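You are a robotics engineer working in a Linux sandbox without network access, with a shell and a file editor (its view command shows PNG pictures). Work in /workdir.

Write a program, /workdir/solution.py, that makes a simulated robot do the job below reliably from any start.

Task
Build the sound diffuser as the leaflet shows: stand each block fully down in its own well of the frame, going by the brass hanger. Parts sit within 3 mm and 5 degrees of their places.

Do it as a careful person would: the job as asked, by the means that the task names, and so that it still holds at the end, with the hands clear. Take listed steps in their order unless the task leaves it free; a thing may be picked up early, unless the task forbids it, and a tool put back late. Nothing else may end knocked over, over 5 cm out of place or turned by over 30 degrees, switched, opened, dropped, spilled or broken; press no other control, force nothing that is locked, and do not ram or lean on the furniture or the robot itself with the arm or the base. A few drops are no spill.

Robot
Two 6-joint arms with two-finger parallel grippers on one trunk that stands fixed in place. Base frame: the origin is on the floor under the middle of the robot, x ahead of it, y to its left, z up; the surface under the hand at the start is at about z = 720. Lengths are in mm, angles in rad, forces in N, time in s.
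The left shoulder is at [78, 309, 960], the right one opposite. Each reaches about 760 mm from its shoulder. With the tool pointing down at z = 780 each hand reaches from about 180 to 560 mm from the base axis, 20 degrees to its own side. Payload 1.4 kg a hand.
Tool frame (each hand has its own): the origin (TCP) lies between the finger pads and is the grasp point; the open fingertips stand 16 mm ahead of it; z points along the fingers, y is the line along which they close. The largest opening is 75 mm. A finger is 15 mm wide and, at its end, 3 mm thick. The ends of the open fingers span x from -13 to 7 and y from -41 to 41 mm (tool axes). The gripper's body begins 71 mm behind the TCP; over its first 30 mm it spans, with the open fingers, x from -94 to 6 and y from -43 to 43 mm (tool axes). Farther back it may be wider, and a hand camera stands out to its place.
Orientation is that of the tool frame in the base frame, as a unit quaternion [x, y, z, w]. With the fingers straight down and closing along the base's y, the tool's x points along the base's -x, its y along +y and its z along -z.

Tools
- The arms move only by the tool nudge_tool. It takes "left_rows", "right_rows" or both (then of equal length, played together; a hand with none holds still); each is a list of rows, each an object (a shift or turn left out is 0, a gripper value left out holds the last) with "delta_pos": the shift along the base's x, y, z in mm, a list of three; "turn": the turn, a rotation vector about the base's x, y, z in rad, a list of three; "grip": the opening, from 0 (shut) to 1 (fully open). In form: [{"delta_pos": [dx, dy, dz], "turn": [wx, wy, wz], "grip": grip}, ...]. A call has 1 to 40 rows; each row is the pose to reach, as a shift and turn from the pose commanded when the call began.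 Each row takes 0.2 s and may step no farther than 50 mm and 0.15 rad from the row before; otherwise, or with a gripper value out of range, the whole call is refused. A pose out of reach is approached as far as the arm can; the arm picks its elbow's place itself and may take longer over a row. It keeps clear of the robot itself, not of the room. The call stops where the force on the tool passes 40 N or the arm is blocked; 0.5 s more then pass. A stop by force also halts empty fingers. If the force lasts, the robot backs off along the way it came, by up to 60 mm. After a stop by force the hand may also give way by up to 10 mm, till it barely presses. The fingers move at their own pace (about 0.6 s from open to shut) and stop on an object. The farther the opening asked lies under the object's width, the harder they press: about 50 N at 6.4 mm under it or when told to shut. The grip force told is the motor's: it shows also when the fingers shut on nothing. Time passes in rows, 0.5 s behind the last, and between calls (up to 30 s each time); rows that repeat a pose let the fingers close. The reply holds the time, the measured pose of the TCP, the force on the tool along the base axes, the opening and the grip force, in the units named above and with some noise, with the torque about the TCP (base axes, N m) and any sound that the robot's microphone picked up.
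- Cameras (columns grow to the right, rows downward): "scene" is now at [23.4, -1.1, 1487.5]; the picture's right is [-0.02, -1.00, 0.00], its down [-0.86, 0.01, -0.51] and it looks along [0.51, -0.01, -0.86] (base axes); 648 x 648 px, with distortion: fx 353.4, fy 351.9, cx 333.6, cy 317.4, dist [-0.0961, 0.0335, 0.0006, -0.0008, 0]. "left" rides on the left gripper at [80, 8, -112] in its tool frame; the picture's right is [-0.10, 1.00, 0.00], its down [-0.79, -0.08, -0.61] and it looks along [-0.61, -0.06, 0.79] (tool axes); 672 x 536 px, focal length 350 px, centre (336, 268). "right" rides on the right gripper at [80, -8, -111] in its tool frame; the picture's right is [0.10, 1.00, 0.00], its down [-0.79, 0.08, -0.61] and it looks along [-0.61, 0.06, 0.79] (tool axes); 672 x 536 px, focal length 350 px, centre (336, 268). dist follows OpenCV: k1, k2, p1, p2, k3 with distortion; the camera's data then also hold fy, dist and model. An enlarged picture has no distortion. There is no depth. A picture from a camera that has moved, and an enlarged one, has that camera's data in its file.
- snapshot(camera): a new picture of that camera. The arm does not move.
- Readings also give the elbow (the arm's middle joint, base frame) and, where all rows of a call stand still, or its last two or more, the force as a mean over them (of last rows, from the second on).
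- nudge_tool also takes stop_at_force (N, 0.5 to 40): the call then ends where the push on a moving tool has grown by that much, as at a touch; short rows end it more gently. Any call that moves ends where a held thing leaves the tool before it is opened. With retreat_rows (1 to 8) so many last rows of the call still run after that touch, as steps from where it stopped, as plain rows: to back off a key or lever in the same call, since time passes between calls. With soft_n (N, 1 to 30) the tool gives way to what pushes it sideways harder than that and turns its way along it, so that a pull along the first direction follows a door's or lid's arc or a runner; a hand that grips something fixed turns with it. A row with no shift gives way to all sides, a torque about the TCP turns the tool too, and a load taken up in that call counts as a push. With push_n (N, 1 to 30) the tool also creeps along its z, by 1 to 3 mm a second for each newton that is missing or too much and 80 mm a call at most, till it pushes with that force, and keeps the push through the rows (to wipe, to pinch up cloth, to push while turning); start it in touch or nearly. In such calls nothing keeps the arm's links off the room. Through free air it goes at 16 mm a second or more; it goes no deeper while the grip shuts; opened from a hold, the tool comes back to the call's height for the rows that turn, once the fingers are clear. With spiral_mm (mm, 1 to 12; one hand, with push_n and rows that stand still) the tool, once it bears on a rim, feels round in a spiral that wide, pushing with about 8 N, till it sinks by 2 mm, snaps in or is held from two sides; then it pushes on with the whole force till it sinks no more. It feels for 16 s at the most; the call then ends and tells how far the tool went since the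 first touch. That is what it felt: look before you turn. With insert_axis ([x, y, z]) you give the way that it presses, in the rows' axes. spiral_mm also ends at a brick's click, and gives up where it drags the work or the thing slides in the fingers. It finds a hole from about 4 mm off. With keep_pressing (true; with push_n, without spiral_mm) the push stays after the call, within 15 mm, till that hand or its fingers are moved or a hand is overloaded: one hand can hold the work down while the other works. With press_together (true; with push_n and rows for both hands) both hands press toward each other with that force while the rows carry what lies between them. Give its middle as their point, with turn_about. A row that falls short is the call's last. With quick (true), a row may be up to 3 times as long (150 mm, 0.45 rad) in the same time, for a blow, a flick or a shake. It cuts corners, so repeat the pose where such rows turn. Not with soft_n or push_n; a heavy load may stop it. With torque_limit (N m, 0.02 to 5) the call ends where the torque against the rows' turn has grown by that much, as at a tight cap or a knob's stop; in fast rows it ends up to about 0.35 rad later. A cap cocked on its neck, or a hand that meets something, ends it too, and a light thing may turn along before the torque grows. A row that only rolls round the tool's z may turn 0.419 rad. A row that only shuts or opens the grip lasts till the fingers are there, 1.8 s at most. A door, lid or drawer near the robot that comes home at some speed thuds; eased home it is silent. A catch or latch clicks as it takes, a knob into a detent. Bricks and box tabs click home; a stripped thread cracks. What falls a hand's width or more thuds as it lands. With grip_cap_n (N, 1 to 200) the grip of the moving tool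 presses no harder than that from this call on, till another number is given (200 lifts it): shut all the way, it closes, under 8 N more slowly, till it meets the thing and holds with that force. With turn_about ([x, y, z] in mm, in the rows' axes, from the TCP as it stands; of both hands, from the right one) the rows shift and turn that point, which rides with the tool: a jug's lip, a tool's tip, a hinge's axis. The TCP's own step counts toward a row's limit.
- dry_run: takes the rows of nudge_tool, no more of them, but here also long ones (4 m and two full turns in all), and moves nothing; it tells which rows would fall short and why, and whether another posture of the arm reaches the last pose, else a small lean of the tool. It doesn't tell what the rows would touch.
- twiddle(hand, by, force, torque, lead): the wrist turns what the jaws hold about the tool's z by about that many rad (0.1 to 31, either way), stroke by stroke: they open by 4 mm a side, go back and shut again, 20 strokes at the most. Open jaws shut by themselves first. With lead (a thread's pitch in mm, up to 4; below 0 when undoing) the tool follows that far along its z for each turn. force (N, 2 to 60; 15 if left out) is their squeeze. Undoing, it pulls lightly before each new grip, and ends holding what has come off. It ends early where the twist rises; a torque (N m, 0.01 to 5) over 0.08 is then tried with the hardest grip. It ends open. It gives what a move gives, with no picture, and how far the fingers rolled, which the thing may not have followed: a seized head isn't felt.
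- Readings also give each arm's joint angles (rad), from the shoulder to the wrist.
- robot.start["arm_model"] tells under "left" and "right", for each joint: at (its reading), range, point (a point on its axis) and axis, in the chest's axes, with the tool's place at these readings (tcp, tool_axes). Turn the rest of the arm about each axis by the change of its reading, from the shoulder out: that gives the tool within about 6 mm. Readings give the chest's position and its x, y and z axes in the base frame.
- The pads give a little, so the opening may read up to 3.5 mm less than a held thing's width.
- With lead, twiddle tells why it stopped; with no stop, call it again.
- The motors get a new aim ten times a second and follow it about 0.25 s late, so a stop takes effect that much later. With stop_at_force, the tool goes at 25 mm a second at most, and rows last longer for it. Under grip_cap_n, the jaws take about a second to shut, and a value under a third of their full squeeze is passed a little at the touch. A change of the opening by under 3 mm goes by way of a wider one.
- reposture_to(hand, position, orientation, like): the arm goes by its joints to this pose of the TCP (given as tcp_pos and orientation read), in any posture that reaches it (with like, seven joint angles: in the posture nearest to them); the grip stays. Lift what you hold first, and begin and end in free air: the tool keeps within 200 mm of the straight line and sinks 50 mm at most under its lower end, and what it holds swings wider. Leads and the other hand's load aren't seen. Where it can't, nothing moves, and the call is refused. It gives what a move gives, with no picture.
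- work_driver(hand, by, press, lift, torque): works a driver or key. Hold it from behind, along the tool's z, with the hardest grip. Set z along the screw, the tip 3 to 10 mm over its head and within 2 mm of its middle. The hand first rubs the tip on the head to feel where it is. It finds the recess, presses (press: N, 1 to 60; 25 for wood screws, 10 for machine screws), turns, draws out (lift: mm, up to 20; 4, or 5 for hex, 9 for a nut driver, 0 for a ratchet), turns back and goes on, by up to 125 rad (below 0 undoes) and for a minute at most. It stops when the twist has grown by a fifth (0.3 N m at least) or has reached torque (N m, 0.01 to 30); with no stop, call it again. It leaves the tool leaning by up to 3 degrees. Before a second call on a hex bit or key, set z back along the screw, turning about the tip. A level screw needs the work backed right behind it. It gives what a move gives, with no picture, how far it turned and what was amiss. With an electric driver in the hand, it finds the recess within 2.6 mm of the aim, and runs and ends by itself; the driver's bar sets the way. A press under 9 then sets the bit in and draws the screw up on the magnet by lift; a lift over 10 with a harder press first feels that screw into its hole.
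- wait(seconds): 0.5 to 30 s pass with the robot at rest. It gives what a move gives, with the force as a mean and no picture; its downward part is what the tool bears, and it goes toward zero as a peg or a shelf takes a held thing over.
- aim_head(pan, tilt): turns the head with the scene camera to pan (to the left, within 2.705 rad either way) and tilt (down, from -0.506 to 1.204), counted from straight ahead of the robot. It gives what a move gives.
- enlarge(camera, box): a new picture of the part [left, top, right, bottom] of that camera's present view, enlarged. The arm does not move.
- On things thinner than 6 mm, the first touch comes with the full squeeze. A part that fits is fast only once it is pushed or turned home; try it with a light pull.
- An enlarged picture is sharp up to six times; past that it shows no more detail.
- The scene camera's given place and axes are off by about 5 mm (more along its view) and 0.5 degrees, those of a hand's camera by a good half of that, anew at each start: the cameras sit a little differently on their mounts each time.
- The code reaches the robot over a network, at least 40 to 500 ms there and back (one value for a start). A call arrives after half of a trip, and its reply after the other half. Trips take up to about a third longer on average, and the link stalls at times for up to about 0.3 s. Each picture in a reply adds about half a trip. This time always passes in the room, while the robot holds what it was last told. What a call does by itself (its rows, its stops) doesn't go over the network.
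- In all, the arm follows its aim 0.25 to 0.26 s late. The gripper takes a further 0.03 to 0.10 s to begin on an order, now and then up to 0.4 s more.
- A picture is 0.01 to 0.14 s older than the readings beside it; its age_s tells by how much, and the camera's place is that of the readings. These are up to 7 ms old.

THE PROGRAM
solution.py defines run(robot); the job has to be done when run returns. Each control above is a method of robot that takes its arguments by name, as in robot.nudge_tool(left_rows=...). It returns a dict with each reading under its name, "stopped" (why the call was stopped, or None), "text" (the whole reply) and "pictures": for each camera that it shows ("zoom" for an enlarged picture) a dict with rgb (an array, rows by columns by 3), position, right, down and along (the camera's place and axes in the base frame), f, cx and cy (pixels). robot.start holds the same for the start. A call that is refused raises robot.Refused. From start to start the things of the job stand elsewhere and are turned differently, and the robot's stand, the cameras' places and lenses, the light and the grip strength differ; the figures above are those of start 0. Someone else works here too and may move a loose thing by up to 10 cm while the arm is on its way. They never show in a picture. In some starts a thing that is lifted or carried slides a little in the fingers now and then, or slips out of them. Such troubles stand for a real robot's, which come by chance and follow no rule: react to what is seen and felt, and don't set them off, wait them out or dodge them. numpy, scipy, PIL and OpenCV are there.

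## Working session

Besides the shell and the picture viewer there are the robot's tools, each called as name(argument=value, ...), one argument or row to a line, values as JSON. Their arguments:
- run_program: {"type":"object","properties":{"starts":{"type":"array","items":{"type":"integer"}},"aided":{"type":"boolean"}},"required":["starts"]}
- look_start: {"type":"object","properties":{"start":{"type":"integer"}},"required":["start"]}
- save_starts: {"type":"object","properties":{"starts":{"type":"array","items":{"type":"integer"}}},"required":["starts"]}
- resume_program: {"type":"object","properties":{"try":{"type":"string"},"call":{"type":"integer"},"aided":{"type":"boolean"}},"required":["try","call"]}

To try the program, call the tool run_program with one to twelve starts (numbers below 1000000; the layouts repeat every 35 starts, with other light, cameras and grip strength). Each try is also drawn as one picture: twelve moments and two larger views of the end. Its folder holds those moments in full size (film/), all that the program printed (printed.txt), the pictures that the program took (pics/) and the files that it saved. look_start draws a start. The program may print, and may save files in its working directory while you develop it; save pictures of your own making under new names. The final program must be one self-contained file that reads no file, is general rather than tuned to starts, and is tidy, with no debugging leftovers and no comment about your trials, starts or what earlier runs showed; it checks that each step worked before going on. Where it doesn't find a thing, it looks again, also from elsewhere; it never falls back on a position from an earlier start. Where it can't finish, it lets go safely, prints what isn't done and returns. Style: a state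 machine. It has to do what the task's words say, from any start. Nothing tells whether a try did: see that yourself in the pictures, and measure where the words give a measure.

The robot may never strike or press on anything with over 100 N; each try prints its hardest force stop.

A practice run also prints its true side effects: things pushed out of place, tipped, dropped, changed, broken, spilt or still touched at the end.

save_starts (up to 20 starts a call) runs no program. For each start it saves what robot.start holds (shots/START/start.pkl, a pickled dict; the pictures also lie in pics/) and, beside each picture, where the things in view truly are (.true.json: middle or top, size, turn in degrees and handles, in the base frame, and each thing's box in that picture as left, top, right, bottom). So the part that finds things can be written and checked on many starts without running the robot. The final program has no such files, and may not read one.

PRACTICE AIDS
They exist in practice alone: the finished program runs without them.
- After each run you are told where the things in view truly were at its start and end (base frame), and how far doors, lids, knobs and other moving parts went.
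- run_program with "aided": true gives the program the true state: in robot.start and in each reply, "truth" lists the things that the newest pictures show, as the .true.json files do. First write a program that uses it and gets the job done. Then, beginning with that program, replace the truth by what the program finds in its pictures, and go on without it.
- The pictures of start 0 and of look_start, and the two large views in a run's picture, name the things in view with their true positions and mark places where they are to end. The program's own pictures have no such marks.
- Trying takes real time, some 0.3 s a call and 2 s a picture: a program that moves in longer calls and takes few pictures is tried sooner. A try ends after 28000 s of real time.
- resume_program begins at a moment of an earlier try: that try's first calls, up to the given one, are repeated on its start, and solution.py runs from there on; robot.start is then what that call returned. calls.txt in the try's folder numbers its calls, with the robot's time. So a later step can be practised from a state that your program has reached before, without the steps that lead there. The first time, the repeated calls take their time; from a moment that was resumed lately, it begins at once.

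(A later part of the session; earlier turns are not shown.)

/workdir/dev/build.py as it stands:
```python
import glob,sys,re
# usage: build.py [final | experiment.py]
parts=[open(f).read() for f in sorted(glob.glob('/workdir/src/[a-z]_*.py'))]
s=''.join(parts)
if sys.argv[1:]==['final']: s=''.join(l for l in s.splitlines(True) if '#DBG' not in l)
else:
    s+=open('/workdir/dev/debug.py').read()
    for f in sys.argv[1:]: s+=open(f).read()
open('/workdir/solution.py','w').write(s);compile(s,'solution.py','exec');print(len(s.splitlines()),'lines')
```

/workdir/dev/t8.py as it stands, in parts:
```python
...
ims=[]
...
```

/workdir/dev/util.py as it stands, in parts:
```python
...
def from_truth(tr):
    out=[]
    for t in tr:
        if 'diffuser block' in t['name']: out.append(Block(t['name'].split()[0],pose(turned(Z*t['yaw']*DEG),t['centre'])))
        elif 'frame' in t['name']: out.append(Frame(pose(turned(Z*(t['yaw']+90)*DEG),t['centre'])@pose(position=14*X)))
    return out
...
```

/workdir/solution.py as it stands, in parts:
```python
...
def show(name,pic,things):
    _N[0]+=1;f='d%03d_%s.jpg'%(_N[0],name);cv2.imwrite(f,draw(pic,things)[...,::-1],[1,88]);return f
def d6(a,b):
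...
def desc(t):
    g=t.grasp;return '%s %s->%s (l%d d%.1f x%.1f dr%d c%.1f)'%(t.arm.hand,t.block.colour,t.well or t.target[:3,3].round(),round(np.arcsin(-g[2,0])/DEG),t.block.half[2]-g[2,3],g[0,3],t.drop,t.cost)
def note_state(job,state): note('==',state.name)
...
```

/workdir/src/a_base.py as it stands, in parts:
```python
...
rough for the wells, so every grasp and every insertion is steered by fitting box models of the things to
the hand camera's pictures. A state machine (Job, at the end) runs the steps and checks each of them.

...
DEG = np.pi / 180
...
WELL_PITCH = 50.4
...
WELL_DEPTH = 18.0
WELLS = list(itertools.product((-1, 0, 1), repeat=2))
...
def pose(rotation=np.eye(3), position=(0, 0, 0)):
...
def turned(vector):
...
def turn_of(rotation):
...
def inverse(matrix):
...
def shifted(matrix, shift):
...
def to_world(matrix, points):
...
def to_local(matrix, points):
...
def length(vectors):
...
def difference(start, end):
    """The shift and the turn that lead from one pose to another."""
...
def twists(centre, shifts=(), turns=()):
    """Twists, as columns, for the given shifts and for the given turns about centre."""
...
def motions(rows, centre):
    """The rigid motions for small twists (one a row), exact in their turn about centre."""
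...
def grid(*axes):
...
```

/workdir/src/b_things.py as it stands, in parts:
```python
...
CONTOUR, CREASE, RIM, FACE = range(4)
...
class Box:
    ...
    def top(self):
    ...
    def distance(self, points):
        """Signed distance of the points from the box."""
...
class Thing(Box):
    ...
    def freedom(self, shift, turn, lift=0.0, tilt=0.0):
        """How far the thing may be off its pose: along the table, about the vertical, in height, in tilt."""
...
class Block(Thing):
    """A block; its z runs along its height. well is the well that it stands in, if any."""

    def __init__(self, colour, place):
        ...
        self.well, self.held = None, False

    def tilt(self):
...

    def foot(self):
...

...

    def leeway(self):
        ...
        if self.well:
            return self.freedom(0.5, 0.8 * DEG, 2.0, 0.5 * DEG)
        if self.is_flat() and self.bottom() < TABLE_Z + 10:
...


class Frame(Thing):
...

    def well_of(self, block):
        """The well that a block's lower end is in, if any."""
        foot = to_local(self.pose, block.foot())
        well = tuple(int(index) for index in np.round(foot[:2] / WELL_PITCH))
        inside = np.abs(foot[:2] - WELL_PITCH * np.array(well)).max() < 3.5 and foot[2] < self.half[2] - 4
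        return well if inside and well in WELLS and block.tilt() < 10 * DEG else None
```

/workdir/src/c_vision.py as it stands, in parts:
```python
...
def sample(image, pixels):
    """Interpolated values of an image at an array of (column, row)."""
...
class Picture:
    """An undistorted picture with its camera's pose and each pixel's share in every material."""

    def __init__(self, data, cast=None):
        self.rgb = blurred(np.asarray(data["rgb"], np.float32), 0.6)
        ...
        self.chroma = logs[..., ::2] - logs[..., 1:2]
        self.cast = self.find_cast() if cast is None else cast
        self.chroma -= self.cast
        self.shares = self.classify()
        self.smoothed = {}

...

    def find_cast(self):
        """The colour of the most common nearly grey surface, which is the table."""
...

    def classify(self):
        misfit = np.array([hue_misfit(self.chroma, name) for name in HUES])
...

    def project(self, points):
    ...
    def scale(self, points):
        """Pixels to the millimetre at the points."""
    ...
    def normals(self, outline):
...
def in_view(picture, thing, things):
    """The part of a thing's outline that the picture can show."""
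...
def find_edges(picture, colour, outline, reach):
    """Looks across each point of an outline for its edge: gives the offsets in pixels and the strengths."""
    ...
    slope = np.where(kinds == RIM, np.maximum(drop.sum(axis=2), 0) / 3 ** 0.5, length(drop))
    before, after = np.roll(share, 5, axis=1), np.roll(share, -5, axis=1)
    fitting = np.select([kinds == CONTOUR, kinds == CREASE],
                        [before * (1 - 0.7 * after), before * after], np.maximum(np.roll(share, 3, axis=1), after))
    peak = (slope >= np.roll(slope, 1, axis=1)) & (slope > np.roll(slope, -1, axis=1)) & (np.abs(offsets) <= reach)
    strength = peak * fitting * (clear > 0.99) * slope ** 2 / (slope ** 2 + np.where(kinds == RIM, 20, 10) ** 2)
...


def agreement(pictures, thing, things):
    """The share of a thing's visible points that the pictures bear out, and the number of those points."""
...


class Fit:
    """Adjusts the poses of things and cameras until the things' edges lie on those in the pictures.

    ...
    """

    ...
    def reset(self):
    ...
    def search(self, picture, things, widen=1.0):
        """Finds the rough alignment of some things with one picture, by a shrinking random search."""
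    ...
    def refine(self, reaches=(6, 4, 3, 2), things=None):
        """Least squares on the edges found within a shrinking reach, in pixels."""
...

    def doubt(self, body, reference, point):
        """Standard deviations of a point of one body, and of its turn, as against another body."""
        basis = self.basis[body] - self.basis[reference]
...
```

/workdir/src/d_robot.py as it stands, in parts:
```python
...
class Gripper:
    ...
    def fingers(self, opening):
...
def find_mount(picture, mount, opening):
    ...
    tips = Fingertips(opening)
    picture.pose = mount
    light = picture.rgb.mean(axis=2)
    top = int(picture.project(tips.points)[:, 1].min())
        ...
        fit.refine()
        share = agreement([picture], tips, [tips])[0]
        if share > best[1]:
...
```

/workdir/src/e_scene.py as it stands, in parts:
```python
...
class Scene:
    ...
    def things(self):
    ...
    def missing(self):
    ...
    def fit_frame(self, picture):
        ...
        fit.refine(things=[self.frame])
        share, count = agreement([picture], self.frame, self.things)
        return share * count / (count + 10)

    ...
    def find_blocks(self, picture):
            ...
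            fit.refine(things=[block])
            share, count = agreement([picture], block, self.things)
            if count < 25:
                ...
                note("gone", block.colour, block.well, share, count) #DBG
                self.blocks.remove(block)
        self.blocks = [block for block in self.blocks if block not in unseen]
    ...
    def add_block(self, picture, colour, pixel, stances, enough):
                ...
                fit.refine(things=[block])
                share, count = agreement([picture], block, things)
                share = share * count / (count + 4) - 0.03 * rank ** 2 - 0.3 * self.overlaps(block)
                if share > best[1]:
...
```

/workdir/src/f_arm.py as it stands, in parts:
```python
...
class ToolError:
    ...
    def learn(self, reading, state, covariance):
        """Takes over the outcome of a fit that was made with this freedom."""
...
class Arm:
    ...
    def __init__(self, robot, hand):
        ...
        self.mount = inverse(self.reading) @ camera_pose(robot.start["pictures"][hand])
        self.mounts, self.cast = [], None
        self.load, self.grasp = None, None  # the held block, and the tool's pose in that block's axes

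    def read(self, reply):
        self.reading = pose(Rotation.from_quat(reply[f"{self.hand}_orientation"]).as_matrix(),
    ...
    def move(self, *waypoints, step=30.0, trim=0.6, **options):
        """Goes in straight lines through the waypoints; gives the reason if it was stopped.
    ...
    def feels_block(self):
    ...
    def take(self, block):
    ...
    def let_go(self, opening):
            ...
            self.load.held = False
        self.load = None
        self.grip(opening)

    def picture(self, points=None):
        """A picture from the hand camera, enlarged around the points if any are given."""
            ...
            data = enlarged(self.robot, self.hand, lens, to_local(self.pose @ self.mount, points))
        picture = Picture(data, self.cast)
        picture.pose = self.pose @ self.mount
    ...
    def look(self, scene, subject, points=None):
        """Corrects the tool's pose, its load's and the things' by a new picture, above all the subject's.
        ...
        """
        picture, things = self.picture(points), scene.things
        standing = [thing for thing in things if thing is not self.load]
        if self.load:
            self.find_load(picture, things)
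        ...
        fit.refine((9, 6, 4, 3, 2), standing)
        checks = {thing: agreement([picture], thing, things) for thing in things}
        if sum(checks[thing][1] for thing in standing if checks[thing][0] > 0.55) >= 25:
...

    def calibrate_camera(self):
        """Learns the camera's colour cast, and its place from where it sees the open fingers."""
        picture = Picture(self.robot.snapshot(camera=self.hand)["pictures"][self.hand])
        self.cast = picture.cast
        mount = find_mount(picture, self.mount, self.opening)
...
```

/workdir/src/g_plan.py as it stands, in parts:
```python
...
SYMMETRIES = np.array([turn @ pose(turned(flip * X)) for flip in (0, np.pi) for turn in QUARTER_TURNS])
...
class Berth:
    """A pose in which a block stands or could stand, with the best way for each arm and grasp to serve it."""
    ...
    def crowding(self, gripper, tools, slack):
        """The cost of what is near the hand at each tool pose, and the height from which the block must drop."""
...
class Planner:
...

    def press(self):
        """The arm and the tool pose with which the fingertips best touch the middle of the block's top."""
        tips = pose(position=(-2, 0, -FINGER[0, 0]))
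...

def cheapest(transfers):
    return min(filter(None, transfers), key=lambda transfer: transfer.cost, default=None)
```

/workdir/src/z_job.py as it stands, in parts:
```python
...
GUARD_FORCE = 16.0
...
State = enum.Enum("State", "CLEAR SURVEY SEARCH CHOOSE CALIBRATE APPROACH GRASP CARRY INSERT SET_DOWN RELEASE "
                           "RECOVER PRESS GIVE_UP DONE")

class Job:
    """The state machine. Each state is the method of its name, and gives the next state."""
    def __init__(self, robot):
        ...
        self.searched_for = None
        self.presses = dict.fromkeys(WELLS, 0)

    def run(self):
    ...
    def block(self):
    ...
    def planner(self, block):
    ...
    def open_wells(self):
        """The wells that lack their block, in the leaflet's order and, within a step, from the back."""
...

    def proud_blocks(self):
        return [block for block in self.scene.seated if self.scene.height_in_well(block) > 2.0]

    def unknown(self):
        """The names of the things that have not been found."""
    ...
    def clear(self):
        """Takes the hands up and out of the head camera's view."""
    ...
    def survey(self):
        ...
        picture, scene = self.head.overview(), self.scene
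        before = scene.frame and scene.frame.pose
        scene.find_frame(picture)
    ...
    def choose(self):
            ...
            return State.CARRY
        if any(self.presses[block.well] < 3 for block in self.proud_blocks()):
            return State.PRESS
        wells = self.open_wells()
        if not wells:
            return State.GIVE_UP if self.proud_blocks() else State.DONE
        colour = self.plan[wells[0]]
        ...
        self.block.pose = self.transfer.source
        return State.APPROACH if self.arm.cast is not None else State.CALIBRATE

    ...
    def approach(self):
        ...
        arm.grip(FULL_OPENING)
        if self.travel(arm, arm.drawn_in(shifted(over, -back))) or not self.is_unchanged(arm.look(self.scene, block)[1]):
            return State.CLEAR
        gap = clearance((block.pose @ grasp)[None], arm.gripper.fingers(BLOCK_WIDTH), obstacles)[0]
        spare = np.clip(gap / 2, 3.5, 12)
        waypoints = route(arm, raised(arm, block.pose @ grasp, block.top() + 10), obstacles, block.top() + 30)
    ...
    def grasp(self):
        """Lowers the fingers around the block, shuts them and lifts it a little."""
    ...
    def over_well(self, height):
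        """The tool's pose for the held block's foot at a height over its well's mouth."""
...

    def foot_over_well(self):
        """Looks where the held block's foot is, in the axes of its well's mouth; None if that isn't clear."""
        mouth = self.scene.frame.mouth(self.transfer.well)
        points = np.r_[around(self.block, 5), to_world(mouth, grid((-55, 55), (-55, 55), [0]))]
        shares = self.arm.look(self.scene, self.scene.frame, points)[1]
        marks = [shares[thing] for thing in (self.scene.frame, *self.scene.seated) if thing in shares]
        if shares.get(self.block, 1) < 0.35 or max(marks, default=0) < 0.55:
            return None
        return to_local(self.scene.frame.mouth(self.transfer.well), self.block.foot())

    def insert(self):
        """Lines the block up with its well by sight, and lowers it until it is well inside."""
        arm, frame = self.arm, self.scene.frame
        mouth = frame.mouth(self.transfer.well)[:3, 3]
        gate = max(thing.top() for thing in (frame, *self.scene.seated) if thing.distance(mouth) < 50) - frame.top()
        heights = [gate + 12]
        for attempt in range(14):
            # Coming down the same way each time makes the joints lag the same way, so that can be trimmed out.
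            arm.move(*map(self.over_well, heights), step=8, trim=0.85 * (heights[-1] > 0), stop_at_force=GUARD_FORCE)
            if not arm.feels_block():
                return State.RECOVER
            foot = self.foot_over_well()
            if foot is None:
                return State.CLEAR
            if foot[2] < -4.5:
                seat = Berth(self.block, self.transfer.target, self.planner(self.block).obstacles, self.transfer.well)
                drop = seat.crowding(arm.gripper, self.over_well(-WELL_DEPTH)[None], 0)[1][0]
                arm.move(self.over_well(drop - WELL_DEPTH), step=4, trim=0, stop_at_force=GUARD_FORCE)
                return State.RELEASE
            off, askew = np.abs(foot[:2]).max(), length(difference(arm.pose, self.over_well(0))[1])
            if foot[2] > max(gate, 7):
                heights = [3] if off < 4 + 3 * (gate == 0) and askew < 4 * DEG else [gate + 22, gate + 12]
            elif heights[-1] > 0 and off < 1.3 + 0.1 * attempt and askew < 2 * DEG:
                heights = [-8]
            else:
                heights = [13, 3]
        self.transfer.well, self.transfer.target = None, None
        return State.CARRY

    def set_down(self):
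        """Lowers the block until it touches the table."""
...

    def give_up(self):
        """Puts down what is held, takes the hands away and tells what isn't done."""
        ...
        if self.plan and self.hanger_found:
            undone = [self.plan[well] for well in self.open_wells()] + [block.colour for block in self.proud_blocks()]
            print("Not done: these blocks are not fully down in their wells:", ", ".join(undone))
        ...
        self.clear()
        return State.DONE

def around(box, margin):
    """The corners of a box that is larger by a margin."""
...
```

View /tmp/g.png

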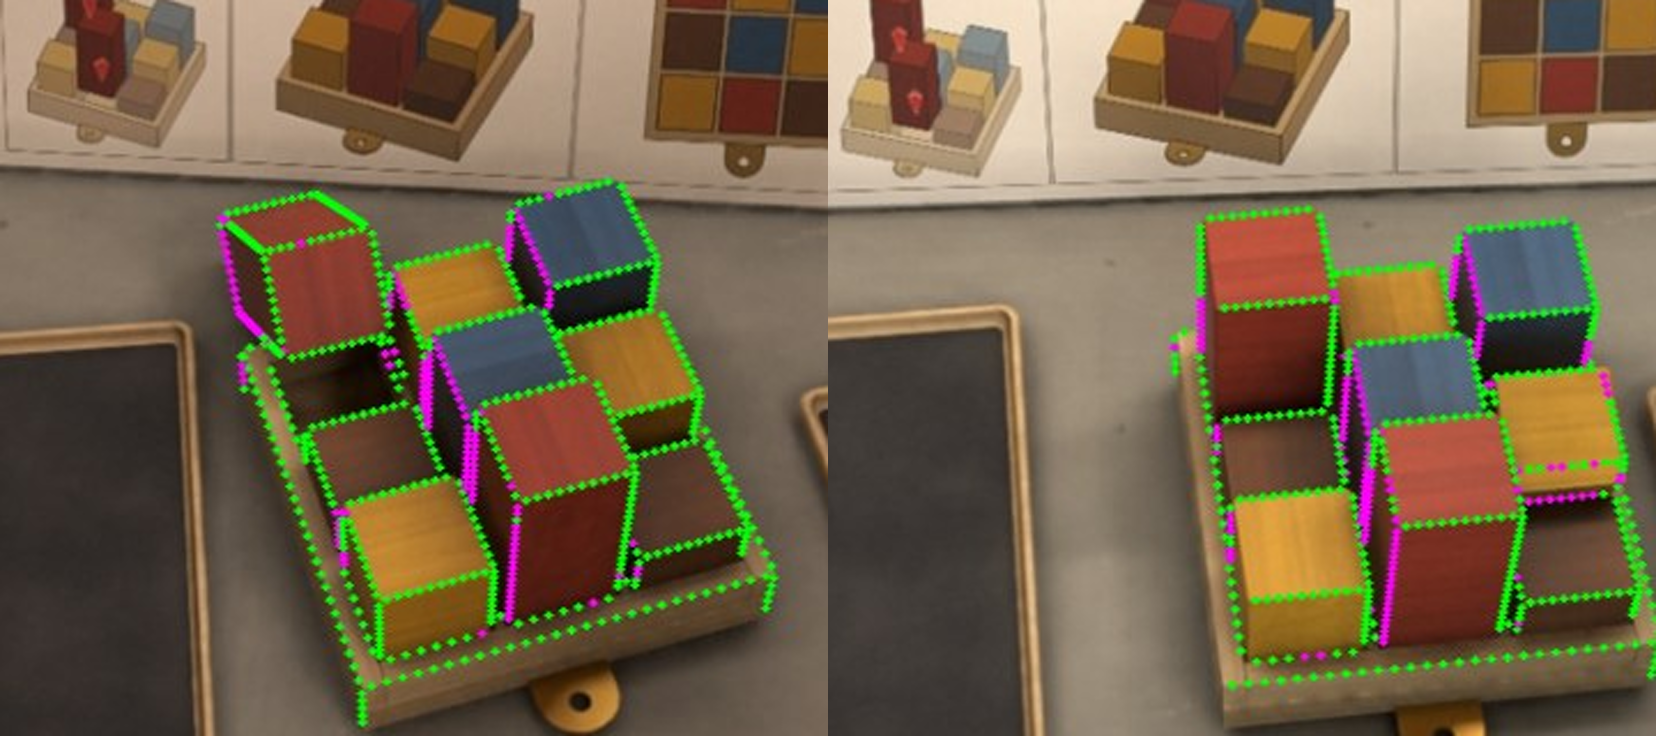

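```bash
cd /workdir; cp -r src /tmp/src_v1; python3 - <<'E'
import re
def sub(f,a,b,n=1):
    s=open(f).read();assert s.count(a)>=1,(f,a);assert n==0 or s.count(a)==n,(f,a,s.count(a));open(f,'w').write(s.replace(a,b))
def cut(f,a,b,new):
    s=open(f).read();i=s.index(a);j=s.index(b,i) if b else len(s);open(f,'w').write(s[:i]+new+s[j:])
open('dev/ed.py','w').write('''def sub(f,a,b,n=1):
    f='/workdir/src/'+[x for x in __import__('os').listdir('/workdir/src') if x.startswith(f+'_')][0] if len(f)==1 else f
    s=open(f).read();assert s.count(a)>=1,(f,a);assert n==0 or s.count(a)==n,(f,a,s.count(a));open(f,'w').write(s.replace(a,b))
def cut(f,a,b,new):
    f='/workdir/src/'+[x for x in __import__('os').listdir('/workdir/src') if x.startswith(f+'_')][0] if len(f)==1 else f
    s=open(f).read();assert s.count(a)==1,(f,a,s.count(a));i=s.index(a);j=s.index(b,i+1) if b else len(s);open(f,'w').write(s[:i]+new+s[j:])
''')
exec(open('dev/ed.py').read())
# ---- vision
sub('c','def __init__(self, data, cast=None):','def __init__(self, data, table=None):')
cut('c','        self.cast = self.find_cast()','        self.shares = self.classify()','''        self.table = cast, brightness = table or self.find_table()
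        self.chroma -= cast
        self.dim = np.clip(5 - 10 * self.rgb[..., 1] / brightness, 0, 1)  # 1 where it is too dark to trust a colour
''')
cut('c','    def find_cast(self):','    def classify','''    def find_table(self):
        """The colour cast and the brightness of the most common nearly grey surface, which is the table."""
        usable = (self.rgb[..., 1] > 55) & (self.rgb.max(axis=2) < 240)
        chroma, light = self.chroma[usable][::7], self.rgb[usable][::7, 1]
        cast, brightness = np.array([0.05, -0.12], np.float32), 130.0
        for radius in (0.25, 0.15, 0.1, 0.07, 0.07):
            near = length(chroma - cast) < radius
            if near.any():
                cast, brightness = np.median(chroma[near], axis=0), np.median(light[near])
        return cast, brightness

''')
cut('c','    before, after = np.roll(share, 5','    peak = (slope','''    may_be = np.maximum(share, 0.5 * sample(picture.dim, line))
    before, after = np.roll(may_be, 5, axis=1), np.roll(share, -5, axis=1)
    fitting = np.select([kinds == CONTOUR, kinds == CREASE],
                        [before * (1 - 0.7 * after), before * np.roll(may_be, -5, axis=1)],
                        np.maximum(np.roll(share, 3, axis=1), after))
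''')
cut('c','def agreement(','class Fit:','''class Evidence:
    """How well a picture bears a thing out.

    Of the count of edge points in view, hits are found and misses are not, though there is light to see them.
    share, from 0 to 1, sums up the edges and the colour of the faces.
    """

    def __init__(self, picture, thing, things):
        outline = in_view(picture, thing, things)
        edge, face = outline[outline.kinds != FACE], picture.project(outline.points[outline.kinds == FACE])
        self.count, self.hits, self.misses, self.share = len(edge), 0, 0, 0.0
        if not self.count:
            return
        allowed = 1.0 + np.where(edge.kinds == CREASE, 1.4, 0.5) * picture.scale(edge.points)
        offsets, strength = find_edges(picture, thing.colour, edge, max(3, round(allowed.max())))
        found = (strength > 0.12) & (np.abs(offsets) < allowed)
        both_sides = picture.project(edge.points)[:, None] + picture.normals(edge)[:, None] * [[-2], [2]]
        self.hits = found.sum()
        self.misses = (~found & (sample(picture.dim, both_sides).min(axis=1) < 0.5)).sum()
        right = sample(picture.shares[thing.colour], face) > 0.3
        wrong = ~right * (1 - 0.85 * sample(picture.dim, face))
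        self.share = self.hits / np.mean([self.count, self.hits + self.misses])
        self.share *= (right.sum() + 2) / (right.sum() + wrong.sum() + 2)


''')
cut('c','\n    def doubt(',None,'')
sub('d','agreement([picture], tips, [tips])[0]','Evidence(picture, tips, [tips]).share')
sub('d','    picture.pose = mount\n    light','    picture.pose, picture.dim = mount, np.zeros_like(picture.dim)\n    light')
# ---- things
sub('b','well is the well that it stands in, if any.','well is the well that it stands fully down in, if any.')
sub('b','return self.freedom(0.5, 0.8 * DEG, 2.0, 0.5 * DEG)','return self.freedom(0.4, 0.7 * DEG)')
cut('b','    def well_of(self',None,'''    def well_of(self, block):
        """The well that a block stands fully down in, if any."""
        foot = to_local(self.pose, block.foot())
        well = tuple(int(index) for index in np.round(foot[:2] / WELL_PITCH))
        off = foot - (*(WELL_PITCH * np.array(well)), self.half[2] - WELL_DEPTH)
        return well if well in WELLS and np.abs(off).max() < 2.5 and block.tilt() < 3.5 * DEG else None
''')
# ---- scene
sub('e','''        share, count = agreement([picture], self.frame, self.things)
        return share * count / (count + 10)''','''        seen = Evidence(picture, self.frame, self.things)
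        return seen.share * seen.count / (seen.count + 10)''')
cut('e','            share, count = agreement([picture], block, self.things)','                self.blocks.remove(block)','''            seen = Evidence(picture, block, self.things)
            stays = seen.share > (0.45 if block.well else 0.6) and block.well == self.frame.well_of(block)
            if seen.count < 25 or block.well:
                fit.reset()
            if seen.count < 25:
                unseen += [block] * (not block.well)
            elif not stays:
                note("gone", block.colour, block.well, seen.share, seen.count) #DBG
''')
sub('e','''                share, count = agreement([picture], block, things)
                share = share * count / (count + 4) -''','''                seen = Evidence(picture, block, things)
                share = seen.share * seen.count / (seen.count + 4) -''')
# ---- arm
sub('f','self.mounts, self.cast = [], None','self.mounts, self.table = [], None')
sub('f','Picture(data, self.cast)','Picture(data, self.table)')
sub('f','self.cast = picture.cast','self.table = picture.table')
sub('f',"Learns the camera's colour cast, and its place","Learns how the camera shows the table, and its place")
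sub('f','''in that block's axes
''','''in that block's axes
        self.grasp_known = False
''')
sub('f','''        self.load = None
        self.grip''','''        self.load, self.grasp_known = None, False
        self.grip''')
cut('f','        checks = {thing: agreement','    def calibrate_camera','''        seen = {thing: Evidence(picture, thing, things) for thing in things}
        if sum(seen[thing].hits for thing in standing if seen[thing].share > 0.55) >= 20:
            self.error.learn(self.reading, fit.state[:6], fit.covariance[:6, :6])
        else:
            fit.reset()
        note_look(self, scene, subject, picture, fit, seen) #DBG
        return picture, {thing: seen[thing].share for thing in things if seen[thing].count >= 15}

    def find_load(self, picture, things):
        """Finds how the held block sits between the fingers. It is taken to have slid only on clear signs."""
        load, tcp, axes = self.load, self.pose[:3, 3], self.pose[:3, :3].T
        slide = twists(tcp, axes * [[2], [0.7], [2]], axes * [[0.7], [2.5], [0.7]] * DEG)

        def settle(place, freedom, reaches):
            load.pose = place
            Fit([picture], things, [([load], freedom)]).refine(reaches, [load])
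            seen = Evidence(picture, load, things)
            return 2 * seen.hits - seen.count, seen.count - seen.hits, load.pose

        wide = (14, 9, 6, 4, 3)
        merit, lacking, place = settle(load.pose, *((0.2 * slide, wide[2:]) if self.grasp_known else (slide, wide)))
        self.grasp_known = True
        if lacking > 6:
            Fit([picture], things, [([load], slide * (4, 1, 4, 1, 5, 1))]).search(picture, [load])
            nudges = grid((-8, -4, 0, 4, 8), (-7, 0, 7)) @ twists(tcp, [load.pose[:3, 2]], [DEG * axes[1]]).T
            best = max((settle(start, slide, wide) for start in motions(nudges, tcp) @ load.pose), key=lambda s: s[0])
            note("slid?", merit, lacking, best[:2], d6(place, best[2])) #DBG
            if best[0] > merit + 8 and best[1] < lacking - 4:
                place, self.grasp_known = best[2], False
        load.pose = place
        self.take(load)

''')
sub('f','''        picture, things = self.picture(points), scene.things
''','''        picture, things = self.picture(points), scene.things
        note_before(self, scene, subject, picture) #DBG
''')
# ---- plan
cut('g','\n    def press(self):','\n\ndef cheapest','')
# ---- job
sub('z','RECOVER PRESS GIVE_UP','RECOVER GIVE_UP')
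sub('z','        self.presses = dict.fromkeys(WELLS, 0)\n','')
cut('z','    def proud_blocks','    def unknown','')
cut('z','        if any(self.presses','        wells = self.open_wells()','')
sub('z','return State.GIVE_UP if self.proud_blocks() else State.DONE','return State.DONE')
sub('z','self.arm.cast is not None','self.arm.table')
sub('z','arm.cast is not None','arm.table')
cut('z','    def press(self):','    def give_up','')
sub('z',' + [block.colour for block in self.proud_blocks()]','')
sub('z','''        before = scene.frame and''','''        note_before(None, scene, None, picture) #DBG
        before = scene.frame and''')
cut('z','    def foot_over_well','    def set_down','''    def foot_over_well(self):
        """Looks where the held block's foot is, in the axes of its well's mouth; None if the view is amiss."""
        mouth = self.scene.frame.mouth(self.transfer.well)
        points = np.r_[around(self.block, 5), to_world(mouth, grid((-70, 70), (-70, 70), [0]))]
        shares = self.arm.look(self.scene, self.scene.frame, points)[1]
        marks = [shares[thing] for thing in (self.scene.frame, *self.scene.seated) if thing in shares]
        if shares.get(self.block, 1) < 0.35 or max(marks, default=1) < 0.55:
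            return None
        return to_local(self.scene.frame.mouth(self.transfer.well), self.block.foot())

    def insert(self):
        """Lines the block up with its well by sight, and lowers it until it is as deep as the fingers allow."""
        arm, frame = self.arm, self.scene.frame
        mouth = frame.mouth(self.transfer.well)[:3, 3]
        gate = max(thing.top() for thing in (frame, *self.scene.seated) if thing.distance(mouth) < 50) - frame.top()
        seat = Berth(self.block, self.transfer.target, self.planner(self.block).obstacles, self.transfer.well)
        heights = [gate + 12]
        for attempt in range(18):
            # Coming down the same way each time makes the joints lag the same way, so that can be trimmed out.
            arm.move(*map(self.over_well, heights), step=8, trim=0.85 * (heights[-1] > 0), stop_at_force=GUARD_FORCE)
            if not arm.feels_block():
                return State.RECOVER
            foot = self.foot_over_well()
            if foot is None:
                return State.CLEAR
            deepest = seat.crowding(arm.gripper, self.over_well(-WELL_DEPTH)[None], 0)[1][0] - WELL_DEPTH
            off, askew = np.abs(foot[:2]).max(), length(difference(arm.pose, self.over_well(0))[1])
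            if heights[-1] < 0 and foot[2] < -4 and askew < 3.5 * DEG and arm.grasp_known:
                if foot[2] < deepest + 2.5:
                    return State.RELEASE
                heights = [deepest] if heights[-1] > deepest else [gate + 22, gate + 12]
            elif foot[2] > max(gate, 7):
                lined_up = off < 3.5 + 3 * (gate == 0) and askew < 4 * DEG and arm.grasp_known
                heights = [3] if lined_up else [gate + 22, gate + 12]
            elif heights[-1] < 0 or not arm.grasp_known:
                arm.move(shifted(arm.pose, (gate + 12 - foot[2]) * Z), step=10, trim=0)
                heights = [gate + 22, gate + 12]
            elif off < 1.3 + 0.07 * attempt and askew < 2 * DEG:
                heights = [max(deepest, -9)]
            else:
                heights = [13, 3]
        self.transfer.well, self.transfer.target = None, None
        return State.CARRY

''')
sub('z','''            arm.look(self.scene, block)
        return State.CLEAR

    def recover''','''            if arm.look(self.scene, block)[1].get(block, 1) < 0.6 or not self.scene.frame.well_of(block):
                block.pose, block.well = shifted(block.pose, 6 * Z), None
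                if arm.look(self.scene, block)[1].get(block, 0) < 0.6:
                    self.scene.blocks.remove(block)
                block.well = self.scene.frame.well_of(block)
        return State.CLEAR

    def recover''')
E
cat > dev/debug.py <<'E'


import pickle,time,zlib
np.set_printoptions(precision=2,suppress=True,linewidth=170)
def draw(pic,things,k=1):
    im=cv2.resize((pic.rgb*(0.6+0.4*pic.clear[...,None])).clip(0,255).astype('uint8'),None,fx=k,fy=k,interpolation=cv2.INTER_CUBIC)
    for t in things:
        o=in_view(pic,t,things);o=o[o.kinds!=FACE]
        if not len(o):continue
        al=1.0+np.where(o.kinds==CREASE,1.4,0.5)*pic.scale(o.points)
        off,st=find_edges(pic,t.colour,o,max(3,round(al.max())))
        for p,a,b,c in zip(pic.project(o.points),off,st,al):
            cv2.circle(im,tuple((((p+.5)*k-.5)*16).astype(int)),20,(0,255,0) if b>.12 and abs(a)<c else (255,0,255),-1,cv2.LINE_AA,4)
    return im
_N=[0];_LAST={}
def show(name,pic,things):
    f='d%03d_%s.jpg'%(_N[0],name);cv2.imwrite(f,draw(pic,things)[...,::-1],[1,88]);return f
def d6(a,b):
    s,t=difference(a,b);return np.r_[s,t/DEG].round(1)
_LOG=open('log.txt','w');_T=[0.];_REC=open('rec.pkl','wb')
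def note(*a):
    f=lambda x:'%.2f'%x if isinstance(x,(float,np.floating)) else '['+' '.join('%.1f'%v for v in x.ravel())+']' if isinstance(x,np.ndarray) else str(tuple(int(v) for v in x)) if isinstance(x,tuple) else str(x)
    print('%4.0f'%_T[0],*map(f,a),file=_LOG,flush=True)
def desc(t):
    g=t.grasp;return '%s %s->%s (l%d d%.1f x%.1f dr%d c%.1f)'%(t.arm.hand,t.block.colour,t.well or t.target[:3,3].round(),round(np.arcsin(-g[2,0])/DEG),t.block.half[2]-g[2,3],g[0,3],t.drop,t.cost)
def note_state(job,state): note('==',state.name,'#%d'%_LAST.get('calls',0));_LAST['state']=state.name
def note_move(arm,reply,commands):
    _T[0]=reply['time_s']
    pickle.dump(dict(kind='move',hand=arm.hand,t=_T[0],state=_LAST.get('state'),start=arm.command,command=commands[-1],n=len(commands),reading=arm.reading,force=arm.force,opening=arm.opening,grip=reply[arm.hand+'_grasp_force'],stopped=reply['stopped']),_REC)
    if reply['stopped']: note('STOP',arm.hand,len(commands),reply['stopped'][:90],arm.force,arm.opening)
    x=[l for l in reply['text'].splitlines() if not l.startswith(('left','right','chest','head','time_s','stopped'))]
    if x: note('TEXT',str(x)[:200])
def _things(scene): return [(t.colour,t.pose.copy(),getattr(t,'well',None),getattr(t,'held',False)) for t in scene.things]
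def note_before(arm,scene,subject,picture):
    _N[0]+=1
    _LAST['rec']=dict(kind='look' if arm else 'survey',n=_N[0],state=_LAST.get('state'),t=_T[0],before=_things(scene),cam0=picture.pose,f=picture.focal,middle=picture.middle,table=picture.table,truth=_LAST.get('truth'),
        jpg=cv2.imencode('.jpg',_LAST['rgb'] if arm else picture.rgb.clip(0,255).astype('uint8'),[1,97,cv2.IMWRITE_JPEG_SAMPLING_FACTOR,cv2.IMWRITE_JPEG_SAMPLING_FACTOR_444])[1],clear=cv2.imencode('.png',picture.clear.astype('uint8'))[1])
    if arm: _LAST['rec'].update(hand=arm.hand,reading=arm.reading,mean=arm.error.mean,cov=arm.error.covariance.astype('f8'),mount=arm.mount,opening=arm.opening,grasp=arm.grasp,known=arm.grasp_known,subject=scene.things.index(subject),tool0=arm.pose)
def _truth(t):
    c=[x for x in _LAST.get('truth') or [] if x['name']==('diffuser frame' if t.colour=='wood' else t.colour+' diffuser block')]
    if not c: return None
    x=min(c,key=lambda x:length(x['centre']-t.centre));p=np.array(x['centre'],float)
    if t.colour=='wood': p=p+14*turned((x['yaw']+90)*DEG*Z)@X
    return p,x['tilt']
def note_look(arm,scene,subject,picture,fit,seen):
    name=show('look',picture,scene.things)[:4];r=_LAST['rec'];r.update(after=_things(scene),cam=picture.pose,tool=arm.pose);pickle.dump(r,_REC);_REC.flush()
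    p=arm.load.foot() if arm.load else arm.pose[:3,3]
    ex=['in',p-to_world(r['tool0']@inverse(arm.pose),p)]
    tf=_truth(scene.frame)
    if tf: _LAST['off']=scene.frame.centre-tf[0]
    if arm.load:
        b=arm.load;foot=to_local(scene.frame.pose,b.foot());w=np.round(foot[:2]/WELL_PITCH)
        ex+=['G',np.r_[arm.grasp[:3,3],np.arcsin(-arm.grasp[2,0])/DEG]]
        if np.abs(w).max()<2: ex+=['foot',(b.foot()-scene.frame.mouth(w)[:3,3]),'rot',min((turn_of(b.pose[:3,:3]@(scene.frame.pose@q)[:3,:3].T)/DEG for q in SYMMETRIES),key=length),'Fz%d'%arm.force[2]]
    b=arm.load or subject;tb=_truth(b)
    if tb and b is not scene.frame: ex+=['ERR',b.centre-tb[0]-_LAST.get('off',0),'t%d'%tb[1]]
    note(name,'s%.1f'%length(fit.state[:6]),' '.join('%s%s%d'%('*'*(t is subject or t is arm.load),t.colour[:2],100*e.share) for t,e in seen.items() if e.count>=15),*ex)
def note_survey(job,picture):
    sc=job.scene;r=_LAST['rec'];r.update(after=_things(sc),cam=picture.pose);pickle.dump(r,_REC);_REC.flush()
    note(show('survey',picture,sc.things)[:4],job.unknown(),sc.frame and sc.frame.centre,len(job.bare_spots),' '.join('%s%d'%(t.colour[:2],100*Evidence(picture,t,sc.things).share)+('w' if getattr(t,'well',0) else '') for t in sc.things))
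class _Spy:
    def __init__(s,robot): s._r=robot;s.start=robot.start;s.Refused=robot.Refused
    def __getattr__(s,name):
        def call(**k):
            r=getattr(s._r,name)(**k);_LAST['calls']=_LAST.get('calls',0)+1
            if r.get('pictures'): _LAST['truth']=r.get('truth');_LAST['rgb']=np.asarray(list(r['pictures'].values())[0]['rgb'],'uint8')
            return r
        return call
def run(robot): Job(_Spy(robot)).run()
E
python3 dev/build.py; grep -n "agreement\|\.cast" src/*.py; cat dev/t8.py dev/both.sh
```

```text
1929 lines
exec(open('/workdir/dev/util.py').read())
ims=[]
for s in [int(a) for a in sys.argv[1:]] or S:
    d=pickle.load(open(f'runs/005_start{s}/log.pkl','rb'));t0=time.time()
    th=from_truth(d['truth']);p=Picture(joined(d['tiles'],950));t1=time.time()
    sc=Scene();ok=sc.find_frame(p);t2=time.time()
    sc.find_blocks(p);t3=time.time()
    plan=read_plan(p);plan2=read_plan(Picture(d['leaf'],p.cast))
    fm=lambda q:q and ''.join(q[w][0] if q[w]!='brown' else 'n' for w in WELLS[::-1])
    print(s,ok,'%.1f %.1f %.1f'%(t1-t0,t2-t1,t3-t2),sc.missing(),fm(plan),fm(plan2),sc.hanger_signs(p).T.round(2).tolist())
    print('   ',[(t.colour[:2],int(min(length(t.centre-u.centre) for u in th if u.colour==t.colour)),round(float(agreement([p],t,sc.things)[0]),2),int(t.bottom()),int(np.arccos(min(1,abs(t.pose[2,2])))/DEG)) for t in sc.things])
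    ims.append(draw(p,sc.things))
sheet(ims[:6],2,900)
export OMP_NUM_THREADS=1 OPENBLAS_NUM_THREADS=1; (python3 $1 0 1 2 3 4 5 6 7 8 9 > /tmp/a.txt 2>&1 &  python3 $1 10 11 12 13 14 15 16 17 18 19 > /tmp/b.txt 2>&1; wait); tail -n 12 /tmp/a.txt; grep -q Traceback /tmp/a.txt || tail -n 12 /tmp/b.txt
```

```bash
cd /workdir; sed -i 's/p\.cast/p.table/; s/agreement(\[p\],t,sc.things)\[0\]/Evidence(p,t,sc.things).share/' dev/t8.py; python3 - <<'E'
s=open('/workdir/dev/t8.py').read()
i=s.index("    print(s,ok");j=s.index("    ims.append")
s=s[:i]+"""    print(s,ok,'%.1f %.1f %.1f'%(t1-t0,t2-t1,t3-t2),sc.missing(),fm(plan),int(p.table[1]),'maxerr',max(int(min(length(t.centre-u.centre) for u in th if u.colour==t.colour)) for t in sc.things),'minshare %.2f'%min(Evidence(p,t,sc.things).share for t in sc.things),'maxtilt',max(int(t.tilt()/DEG) for t in sc.blocks))\n"""+s[j:]
open('/workdir/dev/t8.py','w').write(s)
E
python3 dev/t8.py
```

```text
0 True 0.4 1.8 1.8 [] rybnbyyrn 124 maxerr 7 minshare 0.96 maxtilt 0
1 True 0.4 1.8 1.7 [] rybnbyyrn 100 maxerr 12 minshare 0.82 maxtilt 0
2 True 0.3 1.7 1.7 [] rybnbyyrn 102 maxerr 9 minshare 0.92 maxtilt 0
3 True 0.3 1.8 2.0 [] rybnbyyrn 116 maxerr 8 minshare 0.98 maxtilt 0
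4 True 0.3 1.9 1.8 [] rybnbyyrn 107 maxerr 5 minshare 0.95 maxtilt 0
7 True 0.3 1.7 1.7 [] rybnbyyrn 105 maxerr 7 minshare 0.89 maxtilt 0
9 True 0.3 1.9 1.7 [] rybnbyyrn 101 maxerr 13 minshare 0.82 maxtilt 0
10 True 0.3 1.9 2.2 [] rybnbyyrn 99 maxerr 10 minshare 0.98 maxtilt 0
13 True 0.3 2.0 1.9 [] rybnbyyrn 91 maxerr 7 minshare 0.94 maxtilt 0
14 True 0.3 1.8 1.8 [] rybnbyyrn 155 maxerr 7 minshare 0.97 maxtilt 0
17 True 0.3 1.9 1.8 [] rybnbyyrn 95 maxerr 7 minshare 0.94 maxtilt 0
19 True 0.3 1.9 1.9 [] rybnbyyrn 90 maxerr 15 minshare 0.95 maxtilt 0
```

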